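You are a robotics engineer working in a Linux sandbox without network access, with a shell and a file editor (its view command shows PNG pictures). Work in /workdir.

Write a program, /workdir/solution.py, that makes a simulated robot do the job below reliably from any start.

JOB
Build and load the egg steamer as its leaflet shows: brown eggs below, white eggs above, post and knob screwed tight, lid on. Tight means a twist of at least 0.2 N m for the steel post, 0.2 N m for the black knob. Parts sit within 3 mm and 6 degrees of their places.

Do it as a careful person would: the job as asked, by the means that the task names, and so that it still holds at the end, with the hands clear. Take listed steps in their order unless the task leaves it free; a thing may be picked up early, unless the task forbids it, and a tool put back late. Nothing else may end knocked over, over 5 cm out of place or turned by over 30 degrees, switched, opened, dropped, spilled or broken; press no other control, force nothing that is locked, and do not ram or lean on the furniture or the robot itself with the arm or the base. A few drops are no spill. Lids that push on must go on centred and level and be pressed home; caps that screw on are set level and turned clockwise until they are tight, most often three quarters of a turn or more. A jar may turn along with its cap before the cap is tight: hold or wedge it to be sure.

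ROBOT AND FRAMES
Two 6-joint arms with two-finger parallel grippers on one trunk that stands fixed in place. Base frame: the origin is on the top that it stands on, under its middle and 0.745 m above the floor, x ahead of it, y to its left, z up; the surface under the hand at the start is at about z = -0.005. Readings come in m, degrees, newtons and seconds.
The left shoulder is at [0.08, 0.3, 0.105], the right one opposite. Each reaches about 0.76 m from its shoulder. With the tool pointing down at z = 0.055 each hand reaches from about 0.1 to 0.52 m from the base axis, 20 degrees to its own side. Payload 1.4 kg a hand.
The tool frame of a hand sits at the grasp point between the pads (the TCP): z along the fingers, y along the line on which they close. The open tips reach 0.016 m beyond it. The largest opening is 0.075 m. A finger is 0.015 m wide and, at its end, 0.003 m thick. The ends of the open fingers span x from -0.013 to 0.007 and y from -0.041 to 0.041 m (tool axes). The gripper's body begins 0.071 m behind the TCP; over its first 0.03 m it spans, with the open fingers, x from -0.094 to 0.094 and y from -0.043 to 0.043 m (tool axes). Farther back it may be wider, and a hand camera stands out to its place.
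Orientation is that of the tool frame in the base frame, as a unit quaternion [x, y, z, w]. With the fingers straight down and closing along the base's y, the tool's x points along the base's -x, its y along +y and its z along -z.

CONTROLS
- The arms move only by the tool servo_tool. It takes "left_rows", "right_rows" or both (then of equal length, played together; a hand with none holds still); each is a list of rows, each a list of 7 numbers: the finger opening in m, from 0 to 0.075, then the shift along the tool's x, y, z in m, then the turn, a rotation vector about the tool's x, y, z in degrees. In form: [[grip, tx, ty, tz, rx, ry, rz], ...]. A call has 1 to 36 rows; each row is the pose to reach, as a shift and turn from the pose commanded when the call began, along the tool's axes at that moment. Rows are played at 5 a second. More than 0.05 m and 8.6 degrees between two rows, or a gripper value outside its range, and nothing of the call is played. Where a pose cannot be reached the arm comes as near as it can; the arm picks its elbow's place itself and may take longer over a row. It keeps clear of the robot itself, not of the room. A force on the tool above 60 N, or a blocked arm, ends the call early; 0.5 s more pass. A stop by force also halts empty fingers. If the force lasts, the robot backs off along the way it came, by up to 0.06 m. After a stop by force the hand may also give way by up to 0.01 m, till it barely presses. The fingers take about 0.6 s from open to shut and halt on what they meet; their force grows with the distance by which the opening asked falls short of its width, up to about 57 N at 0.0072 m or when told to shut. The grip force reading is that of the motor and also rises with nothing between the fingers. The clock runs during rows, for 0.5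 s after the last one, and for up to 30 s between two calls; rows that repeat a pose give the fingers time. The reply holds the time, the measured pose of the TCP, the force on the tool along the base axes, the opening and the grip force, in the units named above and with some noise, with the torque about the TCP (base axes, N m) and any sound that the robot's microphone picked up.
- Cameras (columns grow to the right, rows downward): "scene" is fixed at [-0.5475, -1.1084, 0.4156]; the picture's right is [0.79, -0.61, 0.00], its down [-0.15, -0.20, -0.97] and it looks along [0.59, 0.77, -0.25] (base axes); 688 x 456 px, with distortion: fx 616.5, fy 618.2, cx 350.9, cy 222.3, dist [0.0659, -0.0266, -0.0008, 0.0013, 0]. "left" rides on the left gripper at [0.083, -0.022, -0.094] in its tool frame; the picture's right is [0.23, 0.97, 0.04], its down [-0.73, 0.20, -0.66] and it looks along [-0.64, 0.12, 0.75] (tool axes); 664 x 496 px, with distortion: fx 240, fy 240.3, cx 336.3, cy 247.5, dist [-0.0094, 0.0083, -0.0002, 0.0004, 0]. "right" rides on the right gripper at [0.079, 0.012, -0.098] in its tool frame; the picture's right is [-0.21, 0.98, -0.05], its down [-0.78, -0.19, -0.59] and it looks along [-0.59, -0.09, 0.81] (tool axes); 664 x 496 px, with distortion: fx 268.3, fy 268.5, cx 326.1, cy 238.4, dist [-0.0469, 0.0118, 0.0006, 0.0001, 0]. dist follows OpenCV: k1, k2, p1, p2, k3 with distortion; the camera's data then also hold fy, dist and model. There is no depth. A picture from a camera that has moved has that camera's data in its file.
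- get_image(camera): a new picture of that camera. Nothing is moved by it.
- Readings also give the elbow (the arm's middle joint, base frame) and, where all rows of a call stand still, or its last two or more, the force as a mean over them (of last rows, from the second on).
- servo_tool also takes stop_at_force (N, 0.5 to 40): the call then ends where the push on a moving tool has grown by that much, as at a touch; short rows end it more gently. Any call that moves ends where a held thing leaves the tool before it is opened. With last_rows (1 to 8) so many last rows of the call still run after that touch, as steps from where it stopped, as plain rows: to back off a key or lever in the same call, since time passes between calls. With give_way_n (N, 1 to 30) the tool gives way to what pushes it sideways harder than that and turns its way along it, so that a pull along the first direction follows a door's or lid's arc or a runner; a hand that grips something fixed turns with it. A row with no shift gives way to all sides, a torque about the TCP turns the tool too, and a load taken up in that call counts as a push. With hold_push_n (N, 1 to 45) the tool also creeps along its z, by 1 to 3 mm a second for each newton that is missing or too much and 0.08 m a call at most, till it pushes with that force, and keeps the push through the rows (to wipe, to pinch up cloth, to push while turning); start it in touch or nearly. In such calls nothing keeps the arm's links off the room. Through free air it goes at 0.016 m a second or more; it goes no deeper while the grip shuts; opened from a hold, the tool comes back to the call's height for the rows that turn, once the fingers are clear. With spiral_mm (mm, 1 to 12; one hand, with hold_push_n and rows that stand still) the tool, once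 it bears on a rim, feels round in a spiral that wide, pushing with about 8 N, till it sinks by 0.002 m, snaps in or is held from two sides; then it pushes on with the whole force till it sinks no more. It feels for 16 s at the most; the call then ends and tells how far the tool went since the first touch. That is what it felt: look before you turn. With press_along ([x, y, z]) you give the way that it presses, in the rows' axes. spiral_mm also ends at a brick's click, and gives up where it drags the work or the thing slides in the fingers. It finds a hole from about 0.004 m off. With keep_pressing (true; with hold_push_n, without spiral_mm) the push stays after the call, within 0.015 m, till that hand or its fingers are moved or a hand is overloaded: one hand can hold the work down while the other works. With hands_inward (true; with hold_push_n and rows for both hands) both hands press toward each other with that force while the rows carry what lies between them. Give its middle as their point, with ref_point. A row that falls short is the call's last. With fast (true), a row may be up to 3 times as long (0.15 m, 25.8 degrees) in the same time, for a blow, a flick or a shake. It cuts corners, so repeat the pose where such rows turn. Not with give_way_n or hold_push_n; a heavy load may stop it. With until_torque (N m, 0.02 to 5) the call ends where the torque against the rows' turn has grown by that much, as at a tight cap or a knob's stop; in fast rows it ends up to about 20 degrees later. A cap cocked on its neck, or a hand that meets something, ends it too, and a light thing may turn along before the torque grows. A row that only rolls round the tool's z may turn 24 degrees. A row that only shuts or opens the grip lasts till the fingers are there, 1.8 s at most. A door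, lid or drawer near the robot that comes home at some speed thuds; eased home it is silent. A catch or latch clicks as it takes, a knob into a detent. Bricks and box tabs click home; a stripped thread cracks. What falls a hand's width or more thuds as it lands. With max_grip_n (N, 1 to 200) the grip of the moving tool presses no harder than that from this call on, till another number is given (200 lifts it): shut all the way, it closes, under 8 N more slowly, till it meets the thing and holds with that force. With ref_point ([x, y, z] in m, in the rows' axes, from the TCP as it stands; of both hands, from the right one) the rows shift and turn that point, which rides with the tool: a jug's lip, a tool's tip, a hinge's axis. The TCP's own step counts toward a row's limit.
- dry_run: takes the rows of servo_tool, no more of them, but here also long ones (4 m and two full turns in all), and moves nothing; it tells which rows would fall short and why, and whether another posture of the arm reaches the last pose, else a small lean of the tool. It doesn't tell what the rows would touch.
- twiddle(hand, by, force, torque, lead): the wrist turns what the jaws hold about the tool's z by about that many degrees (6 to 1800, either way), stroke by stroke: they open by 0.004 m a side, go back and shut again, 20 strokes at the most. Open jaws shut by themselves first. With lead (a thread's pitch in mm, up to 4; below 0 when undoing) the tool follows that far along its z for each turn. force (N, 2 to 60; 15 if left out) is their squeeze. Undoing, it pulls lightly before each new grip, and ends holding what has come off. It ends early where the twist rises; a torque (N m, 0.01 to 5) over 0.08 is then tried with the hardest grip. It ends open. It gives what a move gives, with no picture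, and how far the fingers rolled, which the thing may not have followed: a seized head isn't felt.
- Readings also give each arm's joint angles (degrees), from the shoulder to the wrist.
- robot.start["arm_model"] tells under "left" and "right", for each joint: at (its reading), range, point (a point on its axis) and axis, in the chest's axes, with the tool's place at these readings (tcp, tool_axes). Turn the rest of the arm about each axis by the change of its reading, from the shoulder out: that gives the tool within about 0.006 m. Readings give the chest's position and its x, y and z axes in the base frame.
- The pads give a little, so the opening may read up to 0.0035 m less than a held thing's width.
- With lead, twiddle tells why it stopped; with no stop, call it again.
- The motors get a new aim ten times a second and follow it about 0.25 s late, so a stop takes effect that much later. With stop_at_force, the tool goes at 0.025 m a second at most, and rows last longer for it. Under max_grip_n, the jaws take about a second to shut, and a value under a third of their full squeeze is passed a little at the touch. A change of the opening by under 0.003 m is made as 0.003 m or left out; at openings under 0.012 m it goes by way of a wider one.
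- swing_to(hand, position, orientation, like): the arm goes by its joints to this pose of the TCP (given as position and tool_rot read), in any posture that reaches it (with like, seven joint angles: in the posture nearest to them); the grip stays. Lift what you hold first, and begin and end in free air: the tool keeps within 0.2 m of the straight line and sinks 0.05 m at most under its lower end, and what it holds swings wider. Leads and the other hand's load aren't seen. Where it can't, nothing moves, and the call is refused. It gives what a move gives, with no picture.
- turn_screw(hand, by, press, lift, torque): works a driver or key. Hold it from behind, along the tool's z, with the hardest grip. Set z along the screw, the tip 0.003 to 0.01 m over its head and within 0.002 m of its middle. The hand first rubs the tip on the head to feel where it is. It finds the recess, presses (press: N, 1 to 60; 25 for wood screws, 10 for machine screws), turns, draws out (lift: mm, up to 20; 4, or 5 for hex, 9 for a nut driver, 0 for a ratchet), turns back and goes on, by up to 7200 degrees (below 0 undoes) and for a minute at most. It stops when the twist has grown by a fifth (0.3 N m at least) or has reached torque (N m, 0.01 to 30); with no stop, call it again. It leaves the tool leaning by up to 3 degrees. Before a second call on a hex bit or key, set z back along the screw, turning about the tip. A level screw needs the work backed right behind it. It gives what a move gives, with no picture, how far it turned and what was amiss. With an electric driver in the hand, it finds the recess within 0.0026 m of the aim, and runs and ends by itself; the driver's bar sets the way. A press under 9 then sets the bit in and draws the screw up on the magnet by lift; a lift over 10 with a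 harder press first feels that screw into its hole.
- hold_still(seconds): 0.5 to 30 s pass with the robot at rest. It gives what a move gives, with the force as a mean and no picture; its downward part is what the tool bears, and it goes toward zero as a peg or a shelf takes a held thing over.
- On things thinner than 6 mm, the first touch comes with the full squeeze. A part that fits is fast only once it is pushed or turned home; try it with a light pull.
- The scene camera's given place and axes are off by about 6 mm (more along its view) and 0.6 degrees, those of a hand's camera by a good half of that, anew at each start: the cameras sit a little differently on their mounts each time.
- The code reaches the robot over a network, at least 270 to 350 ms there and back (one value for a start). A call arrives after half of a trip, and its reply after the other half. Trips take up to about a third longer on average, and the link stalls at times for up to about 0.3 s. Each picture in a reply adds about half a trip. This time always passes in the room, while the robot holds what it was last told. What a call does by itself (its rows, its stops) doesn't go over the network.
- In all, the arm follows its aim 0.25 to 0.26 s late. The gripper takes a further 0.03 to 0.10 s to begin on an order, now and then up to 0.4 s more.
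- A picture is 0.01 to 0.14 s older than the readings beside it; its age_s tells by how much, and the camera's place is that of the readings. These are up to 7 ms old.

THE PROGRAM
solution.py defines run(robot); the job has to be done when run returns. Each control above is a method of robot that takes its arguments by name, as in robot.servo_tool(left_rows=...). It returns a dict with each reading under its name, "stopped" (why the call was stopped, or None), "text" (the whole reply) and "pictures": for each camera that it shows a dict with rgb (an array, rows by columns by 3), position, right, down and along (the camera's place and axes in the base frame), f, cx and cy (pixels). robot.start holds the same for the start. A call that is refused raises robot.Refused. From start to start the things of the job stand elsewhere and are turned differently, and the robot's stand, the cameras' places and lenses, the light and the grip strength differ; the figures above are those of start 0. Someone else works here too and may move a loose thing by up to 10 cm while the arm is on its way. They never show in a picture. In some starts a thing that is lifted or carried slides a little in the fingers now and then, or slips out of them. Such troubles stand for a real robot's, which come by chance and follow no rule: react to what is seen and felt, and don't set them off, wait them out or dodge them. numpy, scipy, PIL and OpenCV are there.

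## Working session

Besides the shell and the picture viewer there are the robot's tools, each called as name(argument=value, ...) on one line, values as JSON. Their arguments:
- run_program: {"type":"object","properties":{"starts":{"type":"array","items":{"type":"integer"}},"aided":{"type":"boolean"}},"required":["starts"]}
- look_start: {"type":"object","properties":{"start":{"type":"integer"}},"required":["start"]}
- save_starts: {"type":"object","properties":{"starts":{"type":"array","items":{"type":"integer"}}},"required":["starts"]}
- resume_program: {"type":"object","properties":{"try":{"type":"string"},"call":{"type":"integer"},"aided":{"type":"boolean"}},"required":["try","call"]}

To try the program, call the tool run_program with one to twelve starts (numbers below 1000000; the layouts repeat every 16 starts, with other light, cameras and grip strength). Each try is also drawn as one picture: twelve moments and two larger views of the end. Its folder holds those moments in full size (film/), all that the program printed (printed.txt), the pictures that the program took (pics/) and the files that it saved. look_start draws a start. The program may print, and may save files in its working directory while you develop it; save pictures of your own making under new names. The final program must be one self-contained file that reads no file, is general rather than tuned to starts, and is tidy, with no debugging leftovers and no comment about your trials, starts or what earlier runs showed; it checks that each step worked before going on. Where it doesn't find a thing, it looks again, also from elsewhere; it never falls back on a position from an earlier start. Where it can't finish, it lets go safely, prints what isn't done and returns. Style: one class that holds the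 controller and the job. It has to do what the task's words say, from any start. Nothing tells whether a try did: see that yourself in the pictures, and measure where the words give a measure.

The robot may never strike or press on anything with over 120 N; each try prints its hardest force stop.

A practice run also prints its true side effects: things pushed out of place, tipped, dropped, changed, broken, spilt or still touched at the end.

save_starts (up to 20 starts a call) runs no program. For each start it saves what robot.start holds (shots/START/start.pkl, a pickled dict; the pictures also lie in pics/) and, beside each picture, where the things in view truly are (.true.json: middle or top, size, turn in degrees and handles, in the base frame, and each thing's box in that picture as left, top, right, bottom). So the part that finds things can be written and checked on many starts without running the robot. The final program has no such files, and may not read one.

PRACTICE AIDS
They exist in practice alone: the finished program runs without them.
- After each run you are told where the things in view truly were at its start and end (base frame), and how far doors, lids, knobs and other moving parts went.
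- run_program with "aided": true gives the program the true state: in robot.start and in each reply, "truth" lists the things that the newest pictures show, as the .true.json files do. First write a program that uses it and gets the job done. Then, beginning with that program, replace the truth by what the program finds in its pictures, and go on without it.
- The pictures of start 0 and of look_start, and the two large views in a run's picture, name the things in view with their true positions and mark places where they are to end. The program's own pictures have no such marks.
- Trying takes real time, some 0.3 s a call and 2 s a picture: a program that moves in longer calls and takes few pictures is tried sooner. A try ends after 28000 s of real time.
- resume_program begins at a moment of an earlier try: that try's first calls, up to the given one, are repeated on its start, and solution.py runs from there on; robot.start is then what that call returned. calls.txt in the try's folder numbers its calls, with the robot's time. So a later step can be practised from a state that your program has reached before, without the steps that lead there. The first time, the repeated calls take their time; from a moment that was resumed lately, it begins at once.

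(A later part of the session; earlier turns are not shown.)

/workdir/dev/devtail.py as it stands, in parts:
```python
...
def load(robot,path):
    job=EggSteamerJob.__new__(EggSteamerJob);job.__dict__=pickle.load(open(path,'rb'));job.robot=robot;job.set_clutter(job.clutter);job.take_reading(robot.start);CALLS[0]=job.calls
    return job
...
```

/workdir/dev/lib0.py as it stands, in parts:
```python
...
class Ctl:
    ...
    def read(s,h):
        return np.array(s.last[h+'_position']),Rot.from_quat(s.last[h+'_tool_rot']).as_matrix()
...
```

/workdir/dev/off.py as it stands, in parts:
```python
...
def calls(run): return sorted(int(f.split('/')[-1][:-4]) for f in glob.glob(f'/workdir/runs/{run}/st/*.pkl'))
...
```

run_program(starts=[77,78,67,68,69,70])

```text
start 77: the program ran to its end; ended at 1794 s after 864 calls; force stops 0; side effects: none; picture: runs/030_start77/film.png
truly, at the start (base frame, m): steamer base middle [0.256, -0.231, 0.021], turned -103.0 degrees; egg rack middle [0.173, -0.417, 0.0], turned 74.0 degrees; glass collar middle [0.416, -0.274, 0.03], turned 91.0 degrees; egg rack middle [0.449, 0.054, 0.0], turned 130.0 degrees; glass lid middle [0.392, -0.461, 0.031], turned 128.0 degrees; brown egg middle [0.069, -0.122, 0.019], turned 179.0 degrees; brown egg middle [0.098, 0.159, 0.019], turned 131.0 degrees; brown egg middle [0.134, -0.156, 0.019], turned -70.0 degrees; white egg middle [0.223, 0.164, 0.019], turned -157.0 degrees; white egg middle [0.087, 0.043, 0.019], turned -33.0 degrees; white egg middle [0.436, -0.129, 0.019], turned -86.0 degrees; steel post middle [0.397, -0.575, 0.001], turned 22.0 degrees; black knob middle [0.13, -0.588, 0.004], turned -60.0 degrees; egg steamer leaflet middle [0.62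, -0.294, 0.13], turned -96.0 degrees; egg holder middle [0.263, 0.014, 0.0], turned -88.0 degrees
truly, at the end (base frame, m): steamer base middle [0.258, -0.231, 0.021], turned -108.0 degrees; egg rack middle [0.259, -0.23, 0.032], turned 73.0 degrees; glass collar middle [0.258, -0.23, 0.061], turned 119.0 degrees; egg rack middle [0.258, -0.231, 0.098], turned 66.0 degrees; glass lid middle [0.258, -0.23, 0.131], turned -156.0 degrees; brown egg middle [0.25, -0.195, 0.044], turned -163.0 degrees; brown egg middle [0.232, -0.255, 0.044], turned 76.0 degrees; brown egg middle [0.293, -0.241, 0.044], turned -109.0 degrees; white egg middle [0.292, -0.245, 0.11], turned 122.0 degrees; white egg middle [0.254, -0.195, 0.11], turned 27.0 degrees; white egg middle [0.229, -0.252, 0.11], turned -61.0 degrees; steel post middle [0.258, -0.231, 0.077], turned 9.0 degrees; black knob middle [0.258, -0.231, 0.118], turned 155.0 degrees; yellow topping pot middle [0.106, -0.674, 0.017], turned 38.0 degrees; purple topping pot middle [0.223, -0.737, 0.017], turned 103.0 degrees; red topping pot middle [0.181, -0.799, 0.017], turned 48.0 degrees
The steamer is built and loaded.

start 78: the program ran to its end; ended at 2332 s after 1046 calls; force stops 0; side effects: none; picture: runs/030_start78/film.png
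truly, at the start (base frame, m): steamer base middle [0.259, 0.195, 0.031], turned 175.0 degrees; egg rack middle [0.299, -0.008, 0.008], turned 2.0 degrees; glass collar middle [0.494, 0.124, 0.041], turned -22.0 degrees; egg rack middle [0.659, 0.42, 0.008], turned -38.0 degrees; glass lid middle [0.457, -0.11, 0.042], turned 63.0 degrees; brown egg middle [0.505, 0.562, 0.029], turned 174.0 degrees; brown egg middle [0.239, 0.493, 0.029], turned 178.0 degrees; brown egg middle [0.342, 0.364, 0.036], turned -104.0 degrees; white egg middle [0.558, 0.284, 0.029], turned 9.0 degrees; white egg middle [0.239, 0.41, 0.029], turned -6.0 degrees; white egg middle [0.49, 0.339, 0.029], turned 15.0 degrees; steel post middle [0.167, -0.01, 0.01], turned 170.0 degrees; black knob middle [0.132, -0.186, 0.013], turned -38.0 degrees; purple topping pot middle [0.298, -0.303, 0.024], turned 26.0 degrees; bamboo turntable middle [0.411, -0.457, 0.016], turned -117.0 degrees; yellow topping pot middle [0.195, -0.217, 0.024], turned 47.0 degrees
truly, at the end (base frame, m): steamer base middle [0.266, 0.2, 0.031], turned 89.0 degrees; egg rack middle [0.265, 0.2, 0.043], turned -30.0 degrees; glass collar middle [0.265, 0.2, 0.075], turned -29.0 degrees; egg rack middle [0.266, 0.2, 0.117], turned -38.0 degrees; glass lid middle [0.265, 0.199, 0.153], turned 79.0 degrees; white egg middle [0.241, 0.168, 0.13], turned 84.0 degrees; white egg middle [0.251, 0.237, 0.13], turned -97.0 degrees; white egg middle [0.305, 0.194, 0.13], turned -7.0 degrees; black knob middle [0.266, 0.2, 0.139], turned -163.0 degrees; green topping pot middle [0.138, -0.493, 0.024], turned 111.0 degrees; red topping pot middle [0.17, -0.342, 0.024], turned 68.0 degrees; blue topping pot middle [0.23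, -0.462, 0.024], turned 80.0 degrees; carousel base middle [0.197, -0.576, 0.035], turned -102.0 degrees; purple topping pot middle [0.298, -0.303, 0.024], turned 26.0 degrees; yellow topping pot middle [0.195, -0.217, 0.024], turned 47.0 degrees; egg holder middle [0.395, 0.427, 0.008], turned -104.0 degrees
Trouble: the right hand was stopped: stopped in row 1 (right hand): the held thing left the tool; the commanded pose is now the measured one
Trouble: the glass lid does not go on
The steamer is built and loaded.

start 67: the program ran to its end; ended at 1738 s after 804 calls; force stops 0; side effects: none; picture: runs/030_start67/film.png
truly, at the start (base frame, m): steamer base middle [0.212, -0.042, 0.022], turned -42.0 degrees; egg rack middle [0.25, -0.307, 0.001], turned -88.0 degrees; glass collar middle [0.459, -0.336, 0.032], turned 69.0 degrees; egg rack middle [0.484, 0.066, 0.001], turned 16.0 degrees; glass lid middle [0.45, -0.113, 0.033], turned -178.0 degrees; brown egg middle [0.325, 0.311, 0.021], turned 76.0 degrees; brown egg middle [0.485, 0.223, 0.021], turned -109.0 degrees; brown egg middle [0.345, 0.081, 0.027], turned 18.0 degrees; white egg middle [0.157, -0.214, 0.015], turned -122.0 degrees; white egg middle [0.196, 0.147, 0.021], turned 179.0 degrees; white egg middle [0.278, 0.086, 0.027], turned 158.0 degrees; steel post middle [0.262, -0.465, 0.003], turned -53.0 degrees; black knob middle [0.203, -0.163, 0.006], turned 110.0 degrees; egg holder middle [0.316, 0.151, 0.002], turned -94.0 degrees; purple topping pot middle [0.294, -0.563, 0.019], turned 125.0 degrees; yellow topping pot middle [0.208, -0.511, 0.019], turned 35.0 degrees
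truly, at the end (base frame, m): steamer base middle [0.211, -0.041, 0.022], turned -44.0 degrees; egg rack middle [0.211, -0.041, 0.034], turned 15.0 degrees; glass collar middle [0.211, -0.04, 0.063], turned 125.0 degrees; egg rack middle [0.211, -0.04, 0.101], turned 7.0 degrees; glass lid middle [0.211, -0.04, 0.134], turned -138.0 degrees; white egg middle [0.216, -0.077, 0.114], turned 5.0 degrees; white egg middle [0.24, -0.018, 0.114], turned 167.0 degrees; white egg middle [0.177, -0.026, 0.114], turned -132.0 degrees; black knob middle [0.211, -0.041, 0.121], turned -36.0 degrees; yellow topping pot middle [0.208, -0.511, 0.019], turned 35.0 degrees; purple topping pot middle [0.294, -0.563, 0.019], turned 125.0 degrees; red topping pot middle [0.212, -0.674, 0.019], turned 58.0 degrees; green topping pot middle [0.219, -0.721, 0.019], turned 87.0 degrees; blue topping pot middle [0.281, -0.714, 0.019], turned 42.0 degrees; egg holder middle [0.316, 0.15, 0.002], turned -94.0 degrees; bamboo turntable middle [0.434, -0.617, 0.008], turned -57.0 degrees
The steamer is built and loaded.

start 68: the program ran to its end; ended at 2102 s after 955 calls; force stops 0; side effects: none; picture: runs/030_start68/film.png
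truly, at the start (base frame, m): steamer base middle [0.318, -0.086, 0.031], turned -75.0 degrees; egg rack middle [0.348, -0.307, 0.008], turned -171.0 degrees; glass collar middle [0.49, -0.08, 0.041], turned 115.0 degrees; egg rack middle [0.439, 0.177, 0.008], turned -157.0 degrees; glass lid middle [0.536, -0.315, 0.042], turned -167.0 degrees; brown egg middle [0.083, 0.114, 0.029], turned -104.0 degrees; brown egg middle [0.124, -0.034, 0.029], turned 128.0 degrees; brown egg middle [0.182, 0.347, 0.029], turned 149.0 degrees; white egg middle [0.283, 0.241, 0.036], turned 123.0 degrees; white egg middle [0.438, 0.324, 0.029], turned -154.0 degrees; white egg middle [0.172, 0.05, 0.029], turned 179.0 degrees; steel post middle [0.173, -0.206, 0.01], turned -69.0 degrees; black knob middle [0.197, -0.376, 0.013], turned 35.0 degrees; egg holder middle [0.259, 0.164, 0.009], turned -81.0 degrees; yellow topping pot middle [0.385, -0.518, 0.025], turned 102.0 degrees; purple topping pot middle [0.443, -0.601, 0.025], turned 67.0 degrees
truly, at the end (base frame, m): steamer base middle [0.322, -0.084, 0.031], turned -99.0 degrees; egg rack middle [0.323, -0.085, 0.043], turned -159.0 degrees; glass collar middle [0.322, -0.085, 0.075], turned 139.0 degrees; egg rack middle [0.322, -0.085, 0.115], turned -171.0 degrees; glass lid middle [0.323, -0.085, 0.15], turned -129.0 degrees; brown egg middle [0.309, -0.048, 0.057], turned -49.0 degrees; brown egg middle [0.362, -0.091, 0.056], turned 71.0 degrees; brown egg middle [0.298, -0.115, 0.056], turned -111.0 degrees; white egg middle [0.359, -0.099, 0.128], turned 164.0 degrees; white egg middle [0.316, -0.047, 0.128], turned -178.0 degrees; white egg middle [0.292, -0.11, 0.128], turned 164.0 degrees; steel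 post middle [0.322, -0.084, 0.093], turned -11.0 degrees; black knob middle [0.322, -0.084, 0.137], turned 24.0 degrees; yellow topping pot middle [0.385, -0.518, 0.025], turned 102.0 degrees; red topping pot middle [0.331, -0.647, 0.025], turned 78.0 degrees; egg holder middle [0.259, 0.164, 0.009], turned -81.0 degrees
The steamer is built and loaded.

start 69: the program ran to its end; ended at 1747 s after 807 calls; force stops 0; side effects: none; picture: runs/030_start69/film.png
truly, at the start (base frame, m): steamer base middle [0.279, -0.112, 0.027], turned -88.0 degrees; egg rack middle [0.231, -0.353, 0.005], turned 8.0 degrees; glass collar middle [0.506, -0.292, 0.036], turned 70.0 degrees; egg rack middle [0.458, 0.06, 0.005], turned 49.0 degrees; glass lid middle [0.481, -0.131, 0.038], turned 84.0 degrees; brown egg middle [0.427, 0.206, 0.025], turned -101.0 degrees; brown egg middle [0.024, 0.139, 0.025], turned 172.0 degrees; brown egg middle [0.186, -0.166, 0.025], turned 67.0 degrees; white egg middle [0.32, 0.289, 0.025], turned 139.0 degrees; white egg middle [0.139, 0.021, 0.025], turned -168.0 degrees; white egg middle [0.109, -0.065, 0.025], turned 100.0 degrees; steel post middle [0.376, -0.297, 0.007], turned -27.0 degrees; egg holder middle [0.271, 0.122, 0.006], turned -88.0 degrees; yellow topping pot middle [0.294, -0.557, 0.022], turned 103.0 degrees; purple topping pot middle [0.42, -0.595, 0.022], turned 101.0 degrees; egg steamer leaflet middle [0.683, -0.086, 0.137], turned -84.0 degrees
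truly, at the end (base frame, m): steamer base middle [0.279, -0.111, 0.027], turned -89.0 degrees; egg rack middle [0.279, -0.111, 0.039], turned 92.0 degrees; glass collar middle [0.278, -0.11, 0.069], turned 114.0 degrees; egg rack middle [0.28, -0.111, 0.107], turned 81.0 degrees; glass lid middle [0.279, -0.11, 0.141], turned 101.0 degrees; white egg middle [0.267, -0.076, 0.12], turned 130.0 degrees; white egg middle [0.256, -0.139, 0.12], turned 150.0 degrees; white egg middle [0.317, -0.117, 0.12], turned 17.0 degrees; black knob middle [0.279, -0.111, 0.128], turned -63.0 degrees; yellow topping pot middle [0.294, -0.557, 0.022], turned 103.0 degrees; red topping pot middle [0.266, -0.672, 0.022], turned 72.0 degrees; purple topping pot middle [0.42, -0.595, 0.022], turned 101.0 degrees; egg holder middle [0.271, 0.122, 0.006], turned -88.0 degrees; green topping pot middle [0.301, -0.744, 0.022], turned 78.0 degrees
The steamer is built and loaded.

start 70: the program ran to its end; ended at 1850 s after 842 calls; force stops 0; side effects: none; picture: runs/030_start70/film.png
truly, at the start (base frame, m): steamer base middle [0.285, -0.093, 0.025], turned -85.0 degrees; egg rack middle [0.266, -0.394, 0.003], turned -91.0 degrees; glass collar middle [0.47, -0.22, 0.035], turned 105.0 degrees; egg rack middle [0.413, 0.141, 0.003], turned 176.0 degrees; glass lid middle [0.447, -0.053, 0.036], turned 99.0 degrees; brown egg middle [0.415, 0.249, 0.023], turned -81.0 degrees; brown egg middle [0.34, 0.329, 0.023], turned -17.0 degrees; brown egg middle [0.077, 0.09, 0.023], turned -95.0 degrees; white egg middle [0.165, 0.309, 0.023], turned -166.0 degrees; white egg middle [0.336, 0.23, 0.023], turned -68.0 degrees; white egg middle [0.102,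 -0.117, 0.023], turned -68.0 degrees; steel post middle [0.624, -0.292, 0.005], turned 143.0 degrees; black knob middle [0.408, -0.375, 0.008], turned 44.0 degrees; egg holder middle [0.233, 0.159, 0.004], turned -79.0 degrees; purple topping pot middle [0.396, -0.56, 0.02], turned 79.0 degrees; yellow topping pot middle [0.297, -0.561, 0.02], turned 147.0 degrees
truly, at the end (base frame, m): steamer base middle [0.284, -0.093, 0.025], turned -86.0 degrees; egg rack middle [0.284, -0.093, 0.037], turned -26.0 degrees; glass collar middle [0.284, -0.092, 0.068], turned 105.0 degrees; egg rack middle [0.285, -0.093, 0.107], turned 82.0 degrees; glass lid middle [0.283, -0.093, 0.141], turned 70.0 degrees; brown egg middle [0.263, -0.061, 0.05], turned -89.0 degrees; brown egg middle [0.323, -0.091, 0.05], turned -84.0 degrees; brown egg middle [0.268, -0.127, 0.05], turned -158.0 degrees; white egg middle [0.261, -0.123, 0.12], turned -28.0 degrees; white egg middle [0.271, -0.058, 0.12], turned -131.0 degrees; white egg middle [0.322, -0.099, 0.12], turned 173.0 degrees; steel post middle [0.284, -0.093, 0.085], turned 58.0 degrees; black knob middle [0.284, -0.093, 0.128], turned 31.0 degrees; yellow topping pot middle [0.297, -0.561, 0.02], turned 147.0 degrees; purple topping pot middle [0.396, -0.56, 0.02], turned 79.0 degrees; egg holder middle [0.233, 0.159, 0.004], turned -79.0 degrees
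The steamer is built and loaded.
```

View /workdir/runs/030_start78/film.png

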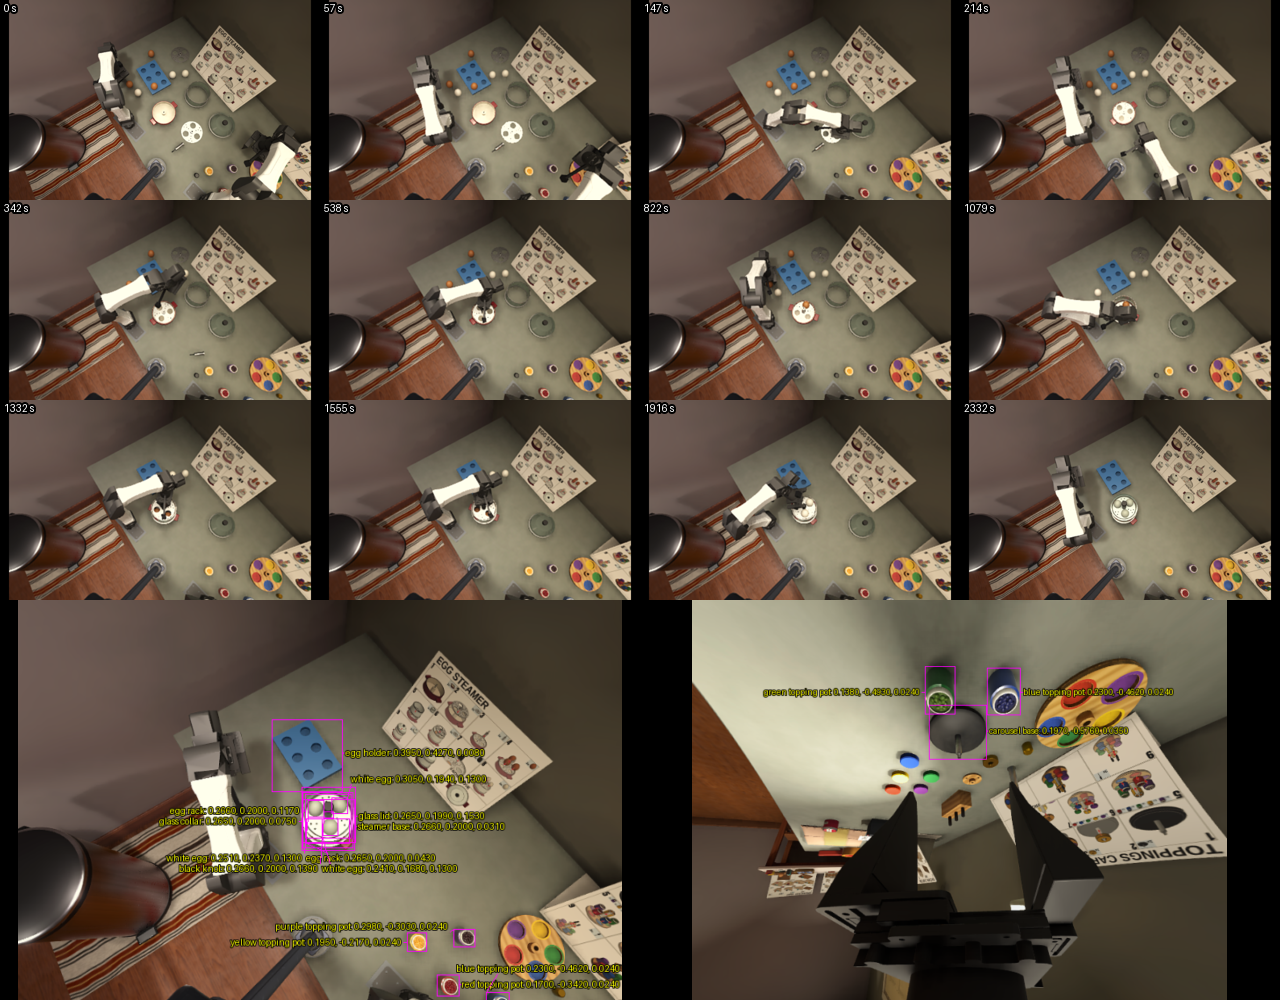

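```bash
cd /workdir; ls runs/030_start78 runs/030_start78/film; grep -n "left the tool" runs/030_start78/calls.txt | cut -c1-250; tail -5 runs/030_start78/calls.txt | cut -c1-200; ls runs/030_start78/pics | tail -50 | tr '\n' ' '
```

```text
runs/030_start78:
calls.txt
film
film.png
pics
printed.txt
solution.py

runs/030_start78/film:
00_0s.png
01_57s.png
02_147s.png
03_214s.png
04_342s.png
05_538s.png
06_822s.png
07_1079s.png
08_1332s.png
09_1555s.png
10_1916s.png
11_2332s.png
1042 2321.4 s get_image
1043 2323.0 s servo_tool
1044 2324.6 s servo_tool
1045 2326.8 s servo_tool
1046 2331.9 s servo_tool
894_left.json 894_left.png 897_left.json 897_left.png 904_left.json 904_left.png 914_left.json 914_left.png 917_left.json 917_left.png 921_right.json 921_right.png 925_left.json 925_left.png 927_left.json 927_left.png 929_left.json 929_left.png 931_left.json 931_left.png 937_left.json 937_left.png 941_left.json 941_left.png 943_left.json 943_left.png 946_left.json 946_left.png 954_left.json 954_left.png 958_right.json 958_right.png 960_right.json 960_right.png 969_right.json 969_right.png 973_right.json 973_right.png 975_right.json 975_right.png 979_right.json 979_right.png 987_right.json 987_right.png 992_left.json 992_left.png 996_right.json 996_right.png 998_right.json 998_right.png 
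```

```bash
cd /workdir && ls runs/030_start78/pics | grep png | sort -n | tail -14 | tr '\n' ' '; python3 - <<'E'
import cv2,glob,numpy as np
F=sorted(glob.glob('/workdir/runs/030_start78/pics/*.png'),key=lambda f:int(f.split('/')[-1].split('_')[0]))
F=[f for f in F if int(f.split('/')[-1].split('_')[0])>=979][:12]
ims=[cv2.putText(np.ascontiguousarray(cv2.imread(f)[::-1,::-1]),f.split('/')[-1],(10,30),0,1,(0,255,0),2) for f in F]
ims=[cv2.resize(i,(498,372)) for i in ims]
while len(ims)%3: ims.append(ims[0]*0)
cv2.imwrite('/workdir/dev/m.png',np.vstack([np.hstack(ims[i:i+3]) for i in range(0,len(ims),3)]))
E
```

```text
1016_right.png 1021_left.png 1023_left.png 1025_left.png 1031_left.png 1035_left.png 1037_left.png 1044_left.png 1079_right.png 1081_right.png 1083_right.png 1090_left.png 1097_left.png 1107_left.png 
```

View /workdir/dev/m.png

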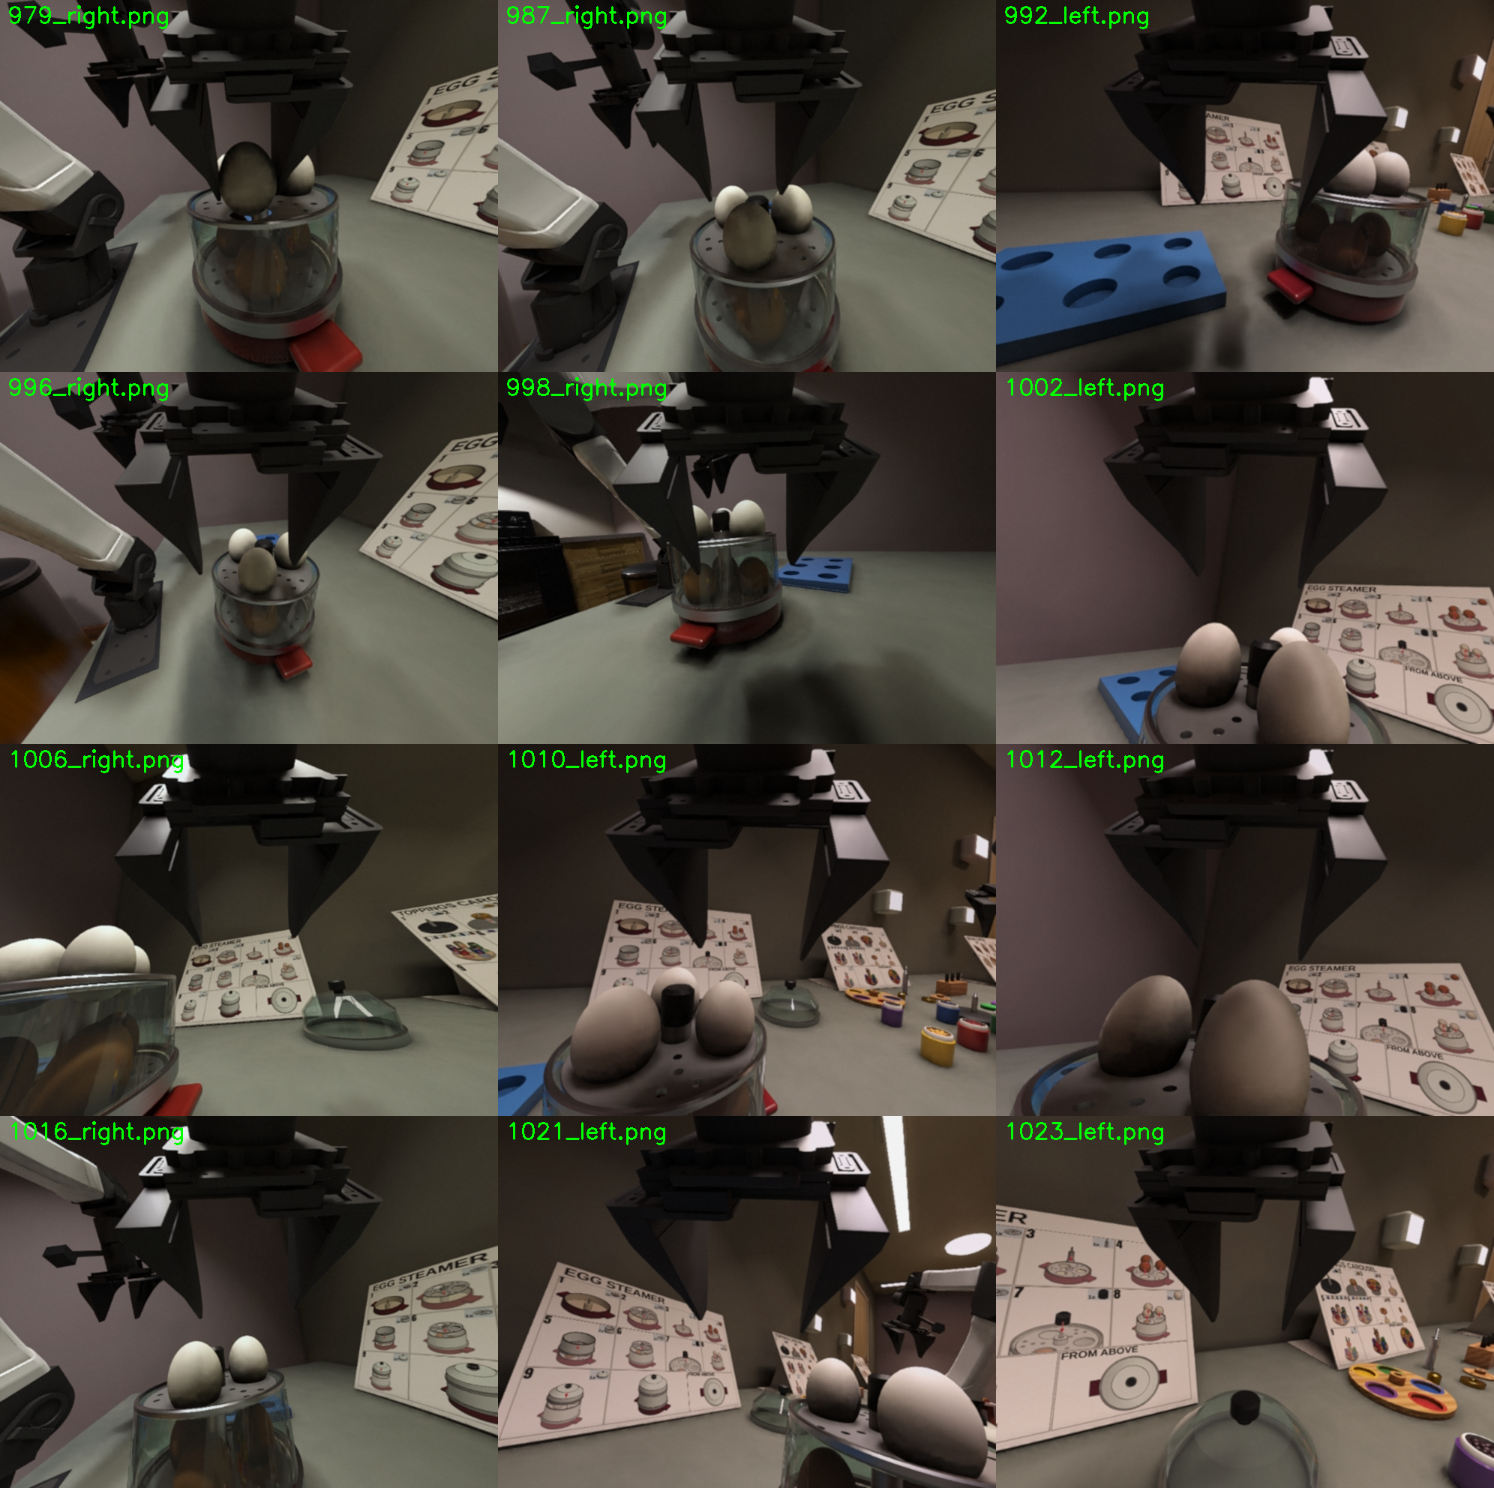

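```bash
cd /workdir && cat > dev/pm.py <<'E'
import cv2,glob,sys,numpy as np
n=lambda f:int(f.split('/')[-1].split('_')[0])
F=[f for f in sorted(glob.glob(f'/workdir/runs/{sys.argv[1]}/pics/*.png'),key=n) if int(sys.argv[2])<=n(f)<=int(sys.argv[3])][:12]
ims=[cv2.putText(np.ascontiguousarray(cv2.imread(f)[::-1,::-1]),f.split('/')[-1],(10,30),0,1,(0,255,0),2) for f in F]
ims=[cv2.resize(i,(440,330)) for i in ims]
while len(ims)%3: ims.append(ims[0]*0)
cv2.imwrite('/workdir/dev/m.png',np.vstack([np.hstack(ims[i:i+3]) for i in range(0,len(ims),3)]))
E
python3 dev/pm.py 030_start78 1035 1110
```

```text
(no output)
```

View /workdir/dev/m.png

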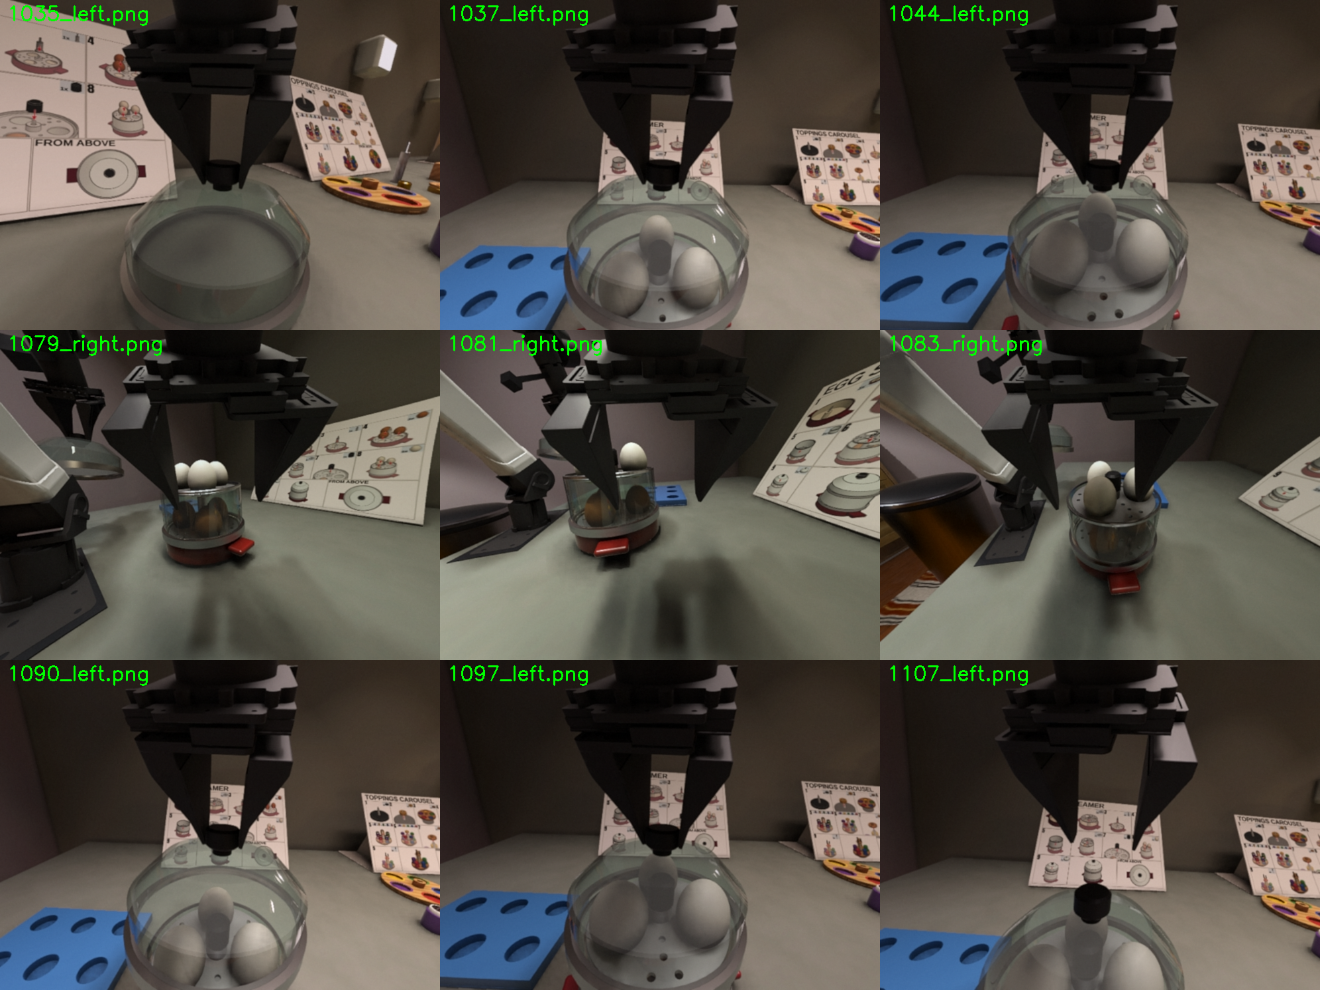

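```bash
cd /workdir/dev && cat > fin.py <<'E'
import pickle,glob,sys,numpy as np
from types import SimpleNamespace
exec(open('off.py').read())
for run in sys.argv[1:]:
    C=calls(run);out={}
    for c in C[::-1]:
        T=pickle.load(open(f'/workdir/runs/{run}/st/%03d.pkl'%c,'rb'))[3] or []
        for n,k in (('brown egg',3),('white egg',3),('egg rack',2),('glass collar',1),('glass lid',1)):
            o=[o['tilt'] for o in T if o['name']==n]
            if len(o)==k and n not in out: out[n]=(c,o)
        if len(out)==5: break
    print(run,C[-1],out)
E
python3 fin.py 024_start51 024_start57 025_start52 026_start53 026_start54 026_start56 026_start59 029_start63 029_start64 029_start65 029_start66 029_start71 029_start76; grep -h "PECKS" ../runs/02[4-9]*/notes.txt | awk '{print $3,$4,$5}' | sort | uniq -c | sort -k2,3 -k4n
```

```text
024_start51 863 {'brown egg': (863, [4, 3, 2]), 'white egg': (863, [2, 2, 1]), 'egg rack': (863, [0, 0]), 'glass collar': (863, [0]), 'glass lid': (863, [0])}
024_start57 830 {'brown egg': (830, [3, 1, 0]), 'white egg': (830, [1, 1, 1]), 'egg rack': (830, [0, 0]), 'glass collar': (830, [0]), 'glass lid': (830, [0])}
025_start52 1002 {'brown egg': (1002, [4, 3, 4]), 'white egg': (1002, [2, 1, 2]), 'egg rack': (1002, [0, 0]), 'glass collar': (1002, [0]), 'glass lid': (1002, [0])}
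026_start53 887 {'brown egg': (887, [2, 3, 2]), 'white egg': (887, [2, 1, 1]), 'egg rack': (887, [0, 0]), 'glass collar': (887, [0]), 'glass lid': (887, [0])}
026_start54 960 {'brown egg': (960, [0, 2, 2]), 'white egg': (960, [0, 2, 1]), 'egg rack': (960, [0, 0]), 'glass collar': (960, [0]), 'glass lid': (960, [0])}
026_start56 1128 {'brown egg': (1128, [1, 0, 2]), 'white egg': (1128, [2, 1, 1]), 'egg rack': (1128, [0, 0]), 'glass collar': (1128, [0]), 'glass lid': (1128, [0])}
026_start59 1237 {'brown egg': (1237, [1, 1, 3]), 'white egg': (1237, [1, 2, 2]), 'egg rack': (1237, [0, 0]), 'glass collar': (1237, [0]), 'glass lid': (1237, [0])}
029_start63 1117 {'brown egg': (1117, [2, 4, 1]), 'white egg': (1117, [2, 1, 1]), 'egg rack': (1117, [0, 0]), 'glass collar': (1117, [0]), 'glass lid': (1117, [0])}
029_start64 845 {'brown egg': (845, [0, 3, 1]), 'white egg': (845, [1, 2, 1]), 'egg rack': (845, [0, 0]), 'glass collar': (845, [0]), 'glass lid': (845, [0])}
029_start65 891 {'brown egg': (891, [2, 2, 2]), 'white egg': (891, [2, 2, 1]), 'egg rack': (891, [0, 0]), 'glass collar': (891, [0]), 'glass lid': (891, [0])}
029_start66 861 {'brown egg': (861, [7, 6, 5]), 'white egg': (861, [0, 1, 1]), 'egg rack': (861, [0, 0]), 'glass collar': (861, [0]), 'glass lid': (861, [0])}
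029_start71 942 {'brown egg': (942, [1, 4, 1]), 'white egg': (942, [3, 0, 2]), 'egg rack': (942, [0, 0]), 'glass collar': (942, [0]), 'glass lid': (942, [0])}
029_start76 1006 {'brown egg': (1006, [3, 5, 1]), 'white egg': (1006, [2, 1, 1]), 'egg rack': (1006, [0, 0]), 'glass collar': (1006, [0]), 'glass lid': (1006, [0])}
      9 black knob 1
      2 black knob 2
      2 black knob 3
      1 black knob 6
      1 black knob 7
      1 black knob 8
     29 egg rack 1
      4 egg rack 2
      2 egg rack 3
     13 glass collar 1
      2 glass collar 2
      1 glass collar 4
     12 glass lid 1
      1 glass lid 2
      1 glass lid 3
     10 steel post 1
      1 steel post 2
      1 steel post 3
      1 steel post 4
      1 steel post 6
      1 steel post 7
      2 steel post 8
```

```bash
cd /workdir/dev && cat > fin2.py <<'E'
exec(open('off.py').read())
import re
for run in sys.argv[1:]:
    print('==',run);last=None
    S={int(l.split()[0]):l.split('STEP')[1][:22] for l in open(f'/workdir/runs/{run}/notes.txt') if ' STEP' in l}
    c0=[c for c in S if 'collar' in S[c]][0]
    for c in calls(run):
        if c<c0-8: continue
        T=pickle.load(open(f'/workdir/runs/{run}/st/%03d.pkl'%c,'rb'))[3] or []
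        o=[o['tilt'] for o in T if o['name']=='brown egg']
        r=[(o['yaw']) for o in T if o['name']=='steamer base' or o['name']=='egg rack' and .02<o['centre'][2]<.06]
        if len(o)==3:
            if o!=last: print(' ',pc if last else '',c,S[max(k for k in S if k<c)],o,r)
            last=o;pc=c
E
python3 fin2.py 029_start66 029_start76 025_start52 029_start63 029_start71 024_start51; grep -E "STROKE|LETGO" ../runs/029_start66/notes.txt | awk '$1>455' | cut -c1-60 | tr '\n' ';'; grep -E "ROLL" ../runs/029_start66/notes.txt | awk '$1>660' | cut -c1-120
```

```text
== 029_start66
   336  standing the brown eg [1, 1, 2] [-122.0, 117.0]
  441 458  setting the knob on t [5, 4, 4] [-123.0, 117.0]
  461 716  finding the upper rac [7, 6, 5] [-124.0, 116.0]
== 029_start76
   507  standing the brown eg [1, 2, 1] [145.0, 85.0]
  612 869  finding the upper rac [3, 5, 1] [131.0, 71.0]
== 025_start52
   431  standing the brown eg [2, 2, 2] [-76.0, -136.0]
  529 816  finding the upper rac [4, 3, 4] [-76.0, -137.0]
== 029_start63
   585  standing the brown eg [1, 2, 1] [-104.0, 79.0]
  677 688  setting the knob on t [1, 3, 1] [-104.0, 79.0]
  692 956  finding the upper rac [2, 4, 1] [-105.0, 78.0]
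== 029_start71
   372  standing the brown eg [1, 2, 1] [-70.0, -131.0]
  403 409  the collar 842.10 00: [1, 1, 1] [-70.0, -131.0]
  494 711  finding the upper rac [1, 4, 1] [-71.0, -131.0]
== 024_start51
   339  standing the brown eg [3, 1, 3] [-66.0, -66.0]
  425 433  setting the knob on t [3, 2, 3] [-66.0, -66.0]
  436 601  finding the upper rac [4, 2, 2] [-72.0, -71.0]
  809 816  standing the white eg [4, 3, 2] [-71.0, -71.0]
459 STROKE left 144.00 8.00;479 LETGO [ 0.37 -0.55 -1.15];492 LETGO [0.96 0.39 0.37];504 LETGO [ 1.27  0.87 -1.31];517 LETGO [ 0.86 -0.04 -0.73];530 LETGO [ 1.18  0.58 -0.95];542 LETGO [ 0.57  0.46 -0.95];556 LETGO [ 1.38  1.1  -0.24];569 LETGO [ 1.07  1.35 -1.22];581 LETGO [ 1.25  1.07 -0.38];593 LETGO [ 1.88  2.09 -0.23];605 LETGO [ 1.67  1.08 -0.52];619 LETGO [ 1.76  1.78 -1.37];632 LETGO [ 1.35  0.84 -0.4 ];644 LETGO [ 1.56  0.98 -1.1 ];656 LETGO [ 1.48  1.98 -1.32];670 LETGO [ 2.37  3.11 -1.19];683 LETGO [ 1.37  1.28 -1.02];695 LETGO [ 1.86  1.47 -0.79];710 LETGO [ 0.7   1.81 -0.59];662 ROLL 21.00 0.05 [-2.6, 2.6, 1.5] ('rel', 208.0, 'z', 116.0, 'base', [281.0, 127.0], -123.0)
663 ROLL 42.00 0.04 [-1.5, 1.3, 3.6] ('rel', 187.0, 'z', 116.0, 'base', [281.0, 127.0], -123.0)
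664 ROLL 63.00 0.10 [-0.3, -0.9, 4.7] ('rel', 166.0, 'z', 116.0, 'base', [281.0, 127.0], -123.0)
665 ROLL 84.00 0.02 [0.4, 0.0, 4.9] ('rel', 145.0, 'z', 116.0, 'base', [281.0, 127.0], -123.0)
666 ROLL 105.00 0.03 [-2.1, 0.5, 6.2] ('rel', 124.0, 'z', 116.0, 'base', [281.0, 127.0], -123.0)
667 ROLL 126.00 -0.01 [0.5, -1.5, 5.9] ('rel', 103.0, 'z', 116.0, 'base', [281.0, 127.0], -123.0)
668 ROLL 144.00 0.03 [0.1, -1.0, 6.0] ('rel', 85.0, 'z', 116.0, 'base', [281.0, 127.0], -123.0)
675 ROLL 21.00 0.04 [-3.1, 2.4, 3.0] ('rel', 64.0, 'z', 116.0, 'base', [281.0, 127.0], -123.0)
676 ROLL 42.00 0.05 [-1.5, 2.7, 3.6] ('rel', 43.0, 'z', 116.0, 'base', [281.0, 127.0], -123.0)
677 ROLL 63.00 0.00 [-1.6, 2.0, 5.4] ('rel', 22.0, 'z', 116.0, 'base', [281.0, 127.0], -123.0)
678 ROLL 84.00 0.05 [-1.5, 1.7, 5.6] ('rel', 1.0, 'z', 116.0, 'base', [281.0, 127.0], -123.0)
679 ROLL 105.00 0.01 [-2.1, 2.5, 5.1] ('rel', 340.0, 'z', 116.0, 'base', [281.0, 127.0], -123.0)
680 ROLL 126.00 0.01 [3.7, -2.4, 8.3] ('rel', 319.0, 'z', 115.0, 'base', [281.0, 127.0], -123.0)
681 ROLL 144.00 0.03 [2.5, 0.7, 7.0] ('rel', 301.0, 'z', 115.0, 'base', [281.0, 127.0], -123.0)
687 ROLL 21.00 0.03 [-1.9, 1.8, 2.8] ('rel', 281.0, 'z', 115.0, 'base', [281.0, 127.0], -123.0)
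688 ROLL 42.00 0.03 [-0.9, 3.7, 3.7] ('rel', 260.0, 'z', 115.0, 'base', [281.0, 127.0], -123.0)
689 ROLL 63.00 0.04 [0.3, 2.5, 5.1] ('rel', 239.0, 'z', 115.0, 'base', [281.0, 127.0], -123.0)
690 ROLL 84.00 0.02 [-1.7, 0.9, 4.3] ('rel', 218.0, 'z', 115.0, 'base', [281.0, 127.0], -123.0)
691 ROLL 105.00 0.00 [1.2, 1.6, 6.9] ('rel', 196.0, 'z', 115.0, 'base', [281.0, 127.0], -123.0)
692 ROLL 126.00 0.02 [0.8, 0.9, 5.3] ('rel', 175.0, 'z', 115.0, 'base', [281.0, 127.0], -123.0)
693 ROLL 144.00 -0.01 [1.3, -2.1, 7.7] ('rel', 157.0, 'z', 115.0, 'base', [281.0, 127.0], -123.0)
702 ROLL 21.00 0.03 [-1.8, 3.0, 3.7] ('rel', 137.0, 'z', 115.0, 'base', [281.0, 127.0], -123.0)
703 ROLL 42.00 0.03 [-0.9, 0.1, 4.8] ('rel', 116.0, 'z', 115.0, 'base', [281.0, 127.0], -123.0)
704 ROLL 63.00 0.28 [-0.3, -0.1, 2.7] ('rel', 96.0, 'z', 115.0, 'base', [281.0, 127.0], -123.0)
705 ROLL 68.00 0.29 [-4.3, 1.8, 9.1] ('rel', 91.0, 'z', 115.0, 'base', [281.0, 127.0], -123.0)
706 ROLL 73.00 0.29 [-2.7, 0.1, 12.5] ('rel', 88.0, 'z', 115.0, 'base', [281.0, 127.0], -124.0)
707 ROLL 78.00 0.35 [-2.6, -0.6, 15.4] ('rel', 83.0, 'z', 115.0, 'base', [281.0, 127.0], -124.0)
708 ROLL 83.00 0.50 [-1.7, 0.9, 18.1] ('rel', 79.0, 'z', 115.0, 'base', [281.0, 127.0], -124.0)
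```

```bash
cd /workdir && ls runs/029_start66 | grep job_1[0-3]; awk '$1>=437 && $1<=480' runs/029_start66/notes.txt | grep -v "^[0-9]* \(path\| sight\)" | grep -v "est \(steamer\|egg rack\|brown\)" | sed 's/dq \[[^]]*\]//; s/sag \[[^]]*\]//' | cut -c1-170; python3 - <<'E'
import pickle
from types import SimpleNamespace
T=pickle.load(open('/workdir/runs/029_start66/st/458.pkl','rb'))[3]
print([o for o in T if o['name']=='brown egg'][0])
E
```

```text
job_10_c376_t834.0.pkl
job_11_c405_t894.7.pkl
job_12_c459_t1029.6.pkl
job_13_c712_t1509.8.pkl
437 glide [-1.19  0.31 -1.23]  F [-2.0, 0.0, -1.8]
438 approach [-2.19  0.11  0.53]   F [0.3, 0.8, 1.1]
439 approach [ 2.13 -0.07 -1.33]   F [-0.6, 0.0, -0.4]
440 approach [-0.68 -0.22  1.04]   F [1.3, 1.3, 0.9]
441 look left [True, None, True, None, True]
441   est black knob [279.83 125.02 141.54] z0 129.5 tilt 0.2 true ([280.0, 126.0, 142.0], 1, 103.0, [129.0, 155.0])
441   est glass collar [279.45 124.12  69.38] z0 31.2 tilt 0.1 true ([280.0, 125.0, 69.0], 0, 168.0, [31.0, 108.0])
442 approach [0.72 0.12 0.07]   F [0.8, -0.2, 1.4]
443 approach [-0.8   0.52  0.19]   F [-1.4, 2.3, 0.0]
444 approach [0.69 0.14 0.18]   F [-0.1, 1.1, 1.2]
445 approach [ 0.93 -0.17 -0.25]   F [1.2, 0.5, 1.2]
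446 approach [-1.16  0.93 -1.73]   F [-0.6, 1.8, -0.1]
447 approach [ 1.91 -2.42  4.07]   F [1.4, 0.8, 5.1]
448 approach [ 1.16 -1.17  3.51]   F [-0.2, 1.8, 2.4]
449 approach [ 0.45 -0.28  2.79]   F [0.0, 0.6, 2.7]
450 approach [-0.02 -1.62  3.46]   F [-0.9, 3.1, 3.0]
451 approach [ 0.18 -1.86  3.67]   F [1.4, 0.2, 2.7]
452 approach [ 0.1  -0.75  3.67]   F [0.6, 1.6, 3.9]
453 approach [-0.23 -1.68  1.65]   F [0.7, 1.2, 1.7]
453 PECKS black knob 7
454 glide [-0.45  0.1   5.9 ]  F [0.6, 3.2, 5.5]
454 ONSTUD [-0.41  0.02  6.92]
457 glide [ 0.4  -2.11 -1.79]  F [-2.1, 2.4, -4.8]
458 look left [None, True, None, True, True]
458   est glass collar [279.54 124.56  69.38] z0 31.2 tilt 0.1 true ([279.0, 125.0, 69.0], 0, 168.0, [31.0, 108.0])
458   est black knob [279.78 124.5  133.85] z0 121.8 tilt 0.2 true ([280.0, 126.0, 135.0], 0, 104.0, [122.0, 147.0])
458 SEAT black knob True [-0.04 -0.21  6.99] 0.19
459 SAVED 12_c459_t1029.6
459 STEP tightening the knob 1029.60 00:58:18 MB 325 cpu 107.12
459 STROKE left 144.00 8.00
461 look left [None, True, None, True]
461   est glass collar [280.01 125.61  69.39] z0 31.2 tilt 0.1 true ([279.0, 125.0, 69.0], 0, 168.0, [31.0, 108.0])
462 approach [ 0.04 -0.89  0.94]   F [0.4, 0.6, 0.9]
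467 IDLE 0.05
469 approach [ 0.05  0.1  -1.04]   F [-0.4, 2.1, -0.4]
470 SHUT 22.00 55.90
471 ROLL 21.00 0.01 [-0.2, 1.9, 5.3] ('rel', 206.0, 'z', 122.0, 'base', [280.0, 126.0], -123.0)
472 ROLL 42.00 0.00 [0.4, -0.7, 3.6] ('rel', 185.0, 'z', 122.0, 'base', [280.0, 126.0], -123.0)
473 ROLL 63.00 0.00 [-3.4, -0.2, 2.6] ('rel', 164.0, 'z', 122.0, 'base', [280.0, 126.0], -123.0)
474 ROLL 84.00 0.02 [-2.0, 0.8, 4.2] ('rel', 143.0, 'z', 122.0, 'base', [280.0, 126.0], -123.0)
475 ROLL 105.00 0.00 [-0.7, 2.0, 0.8] ('rel', 122.0, 'z', 122.0, 'base', [280.0, 126.0], -123.0)
476 ROLL 126.00 0.03 [0.9, -1.6, 5.1] ('rel', 101.0, 'z', 122.0, 'base', [280.0, 126.0], -123.0)
477 ROLL 144.00 0.01 [-1.2, -0.9, 4.5] ('rel', 83.0, 'z', 122.0, 'base', [280.0, 126.0], -123.0)
479 LETGO [ 0.37 -0.55 -1.15]
{'name': 'brown egg', 'centre': [0.312, 0.142, 0.053], 'size': [0.042, 0.042, 0.054], 'yaw': -144.0, 'tilt': 5, 'foot_top_z': [0.023, 0.082]}
```

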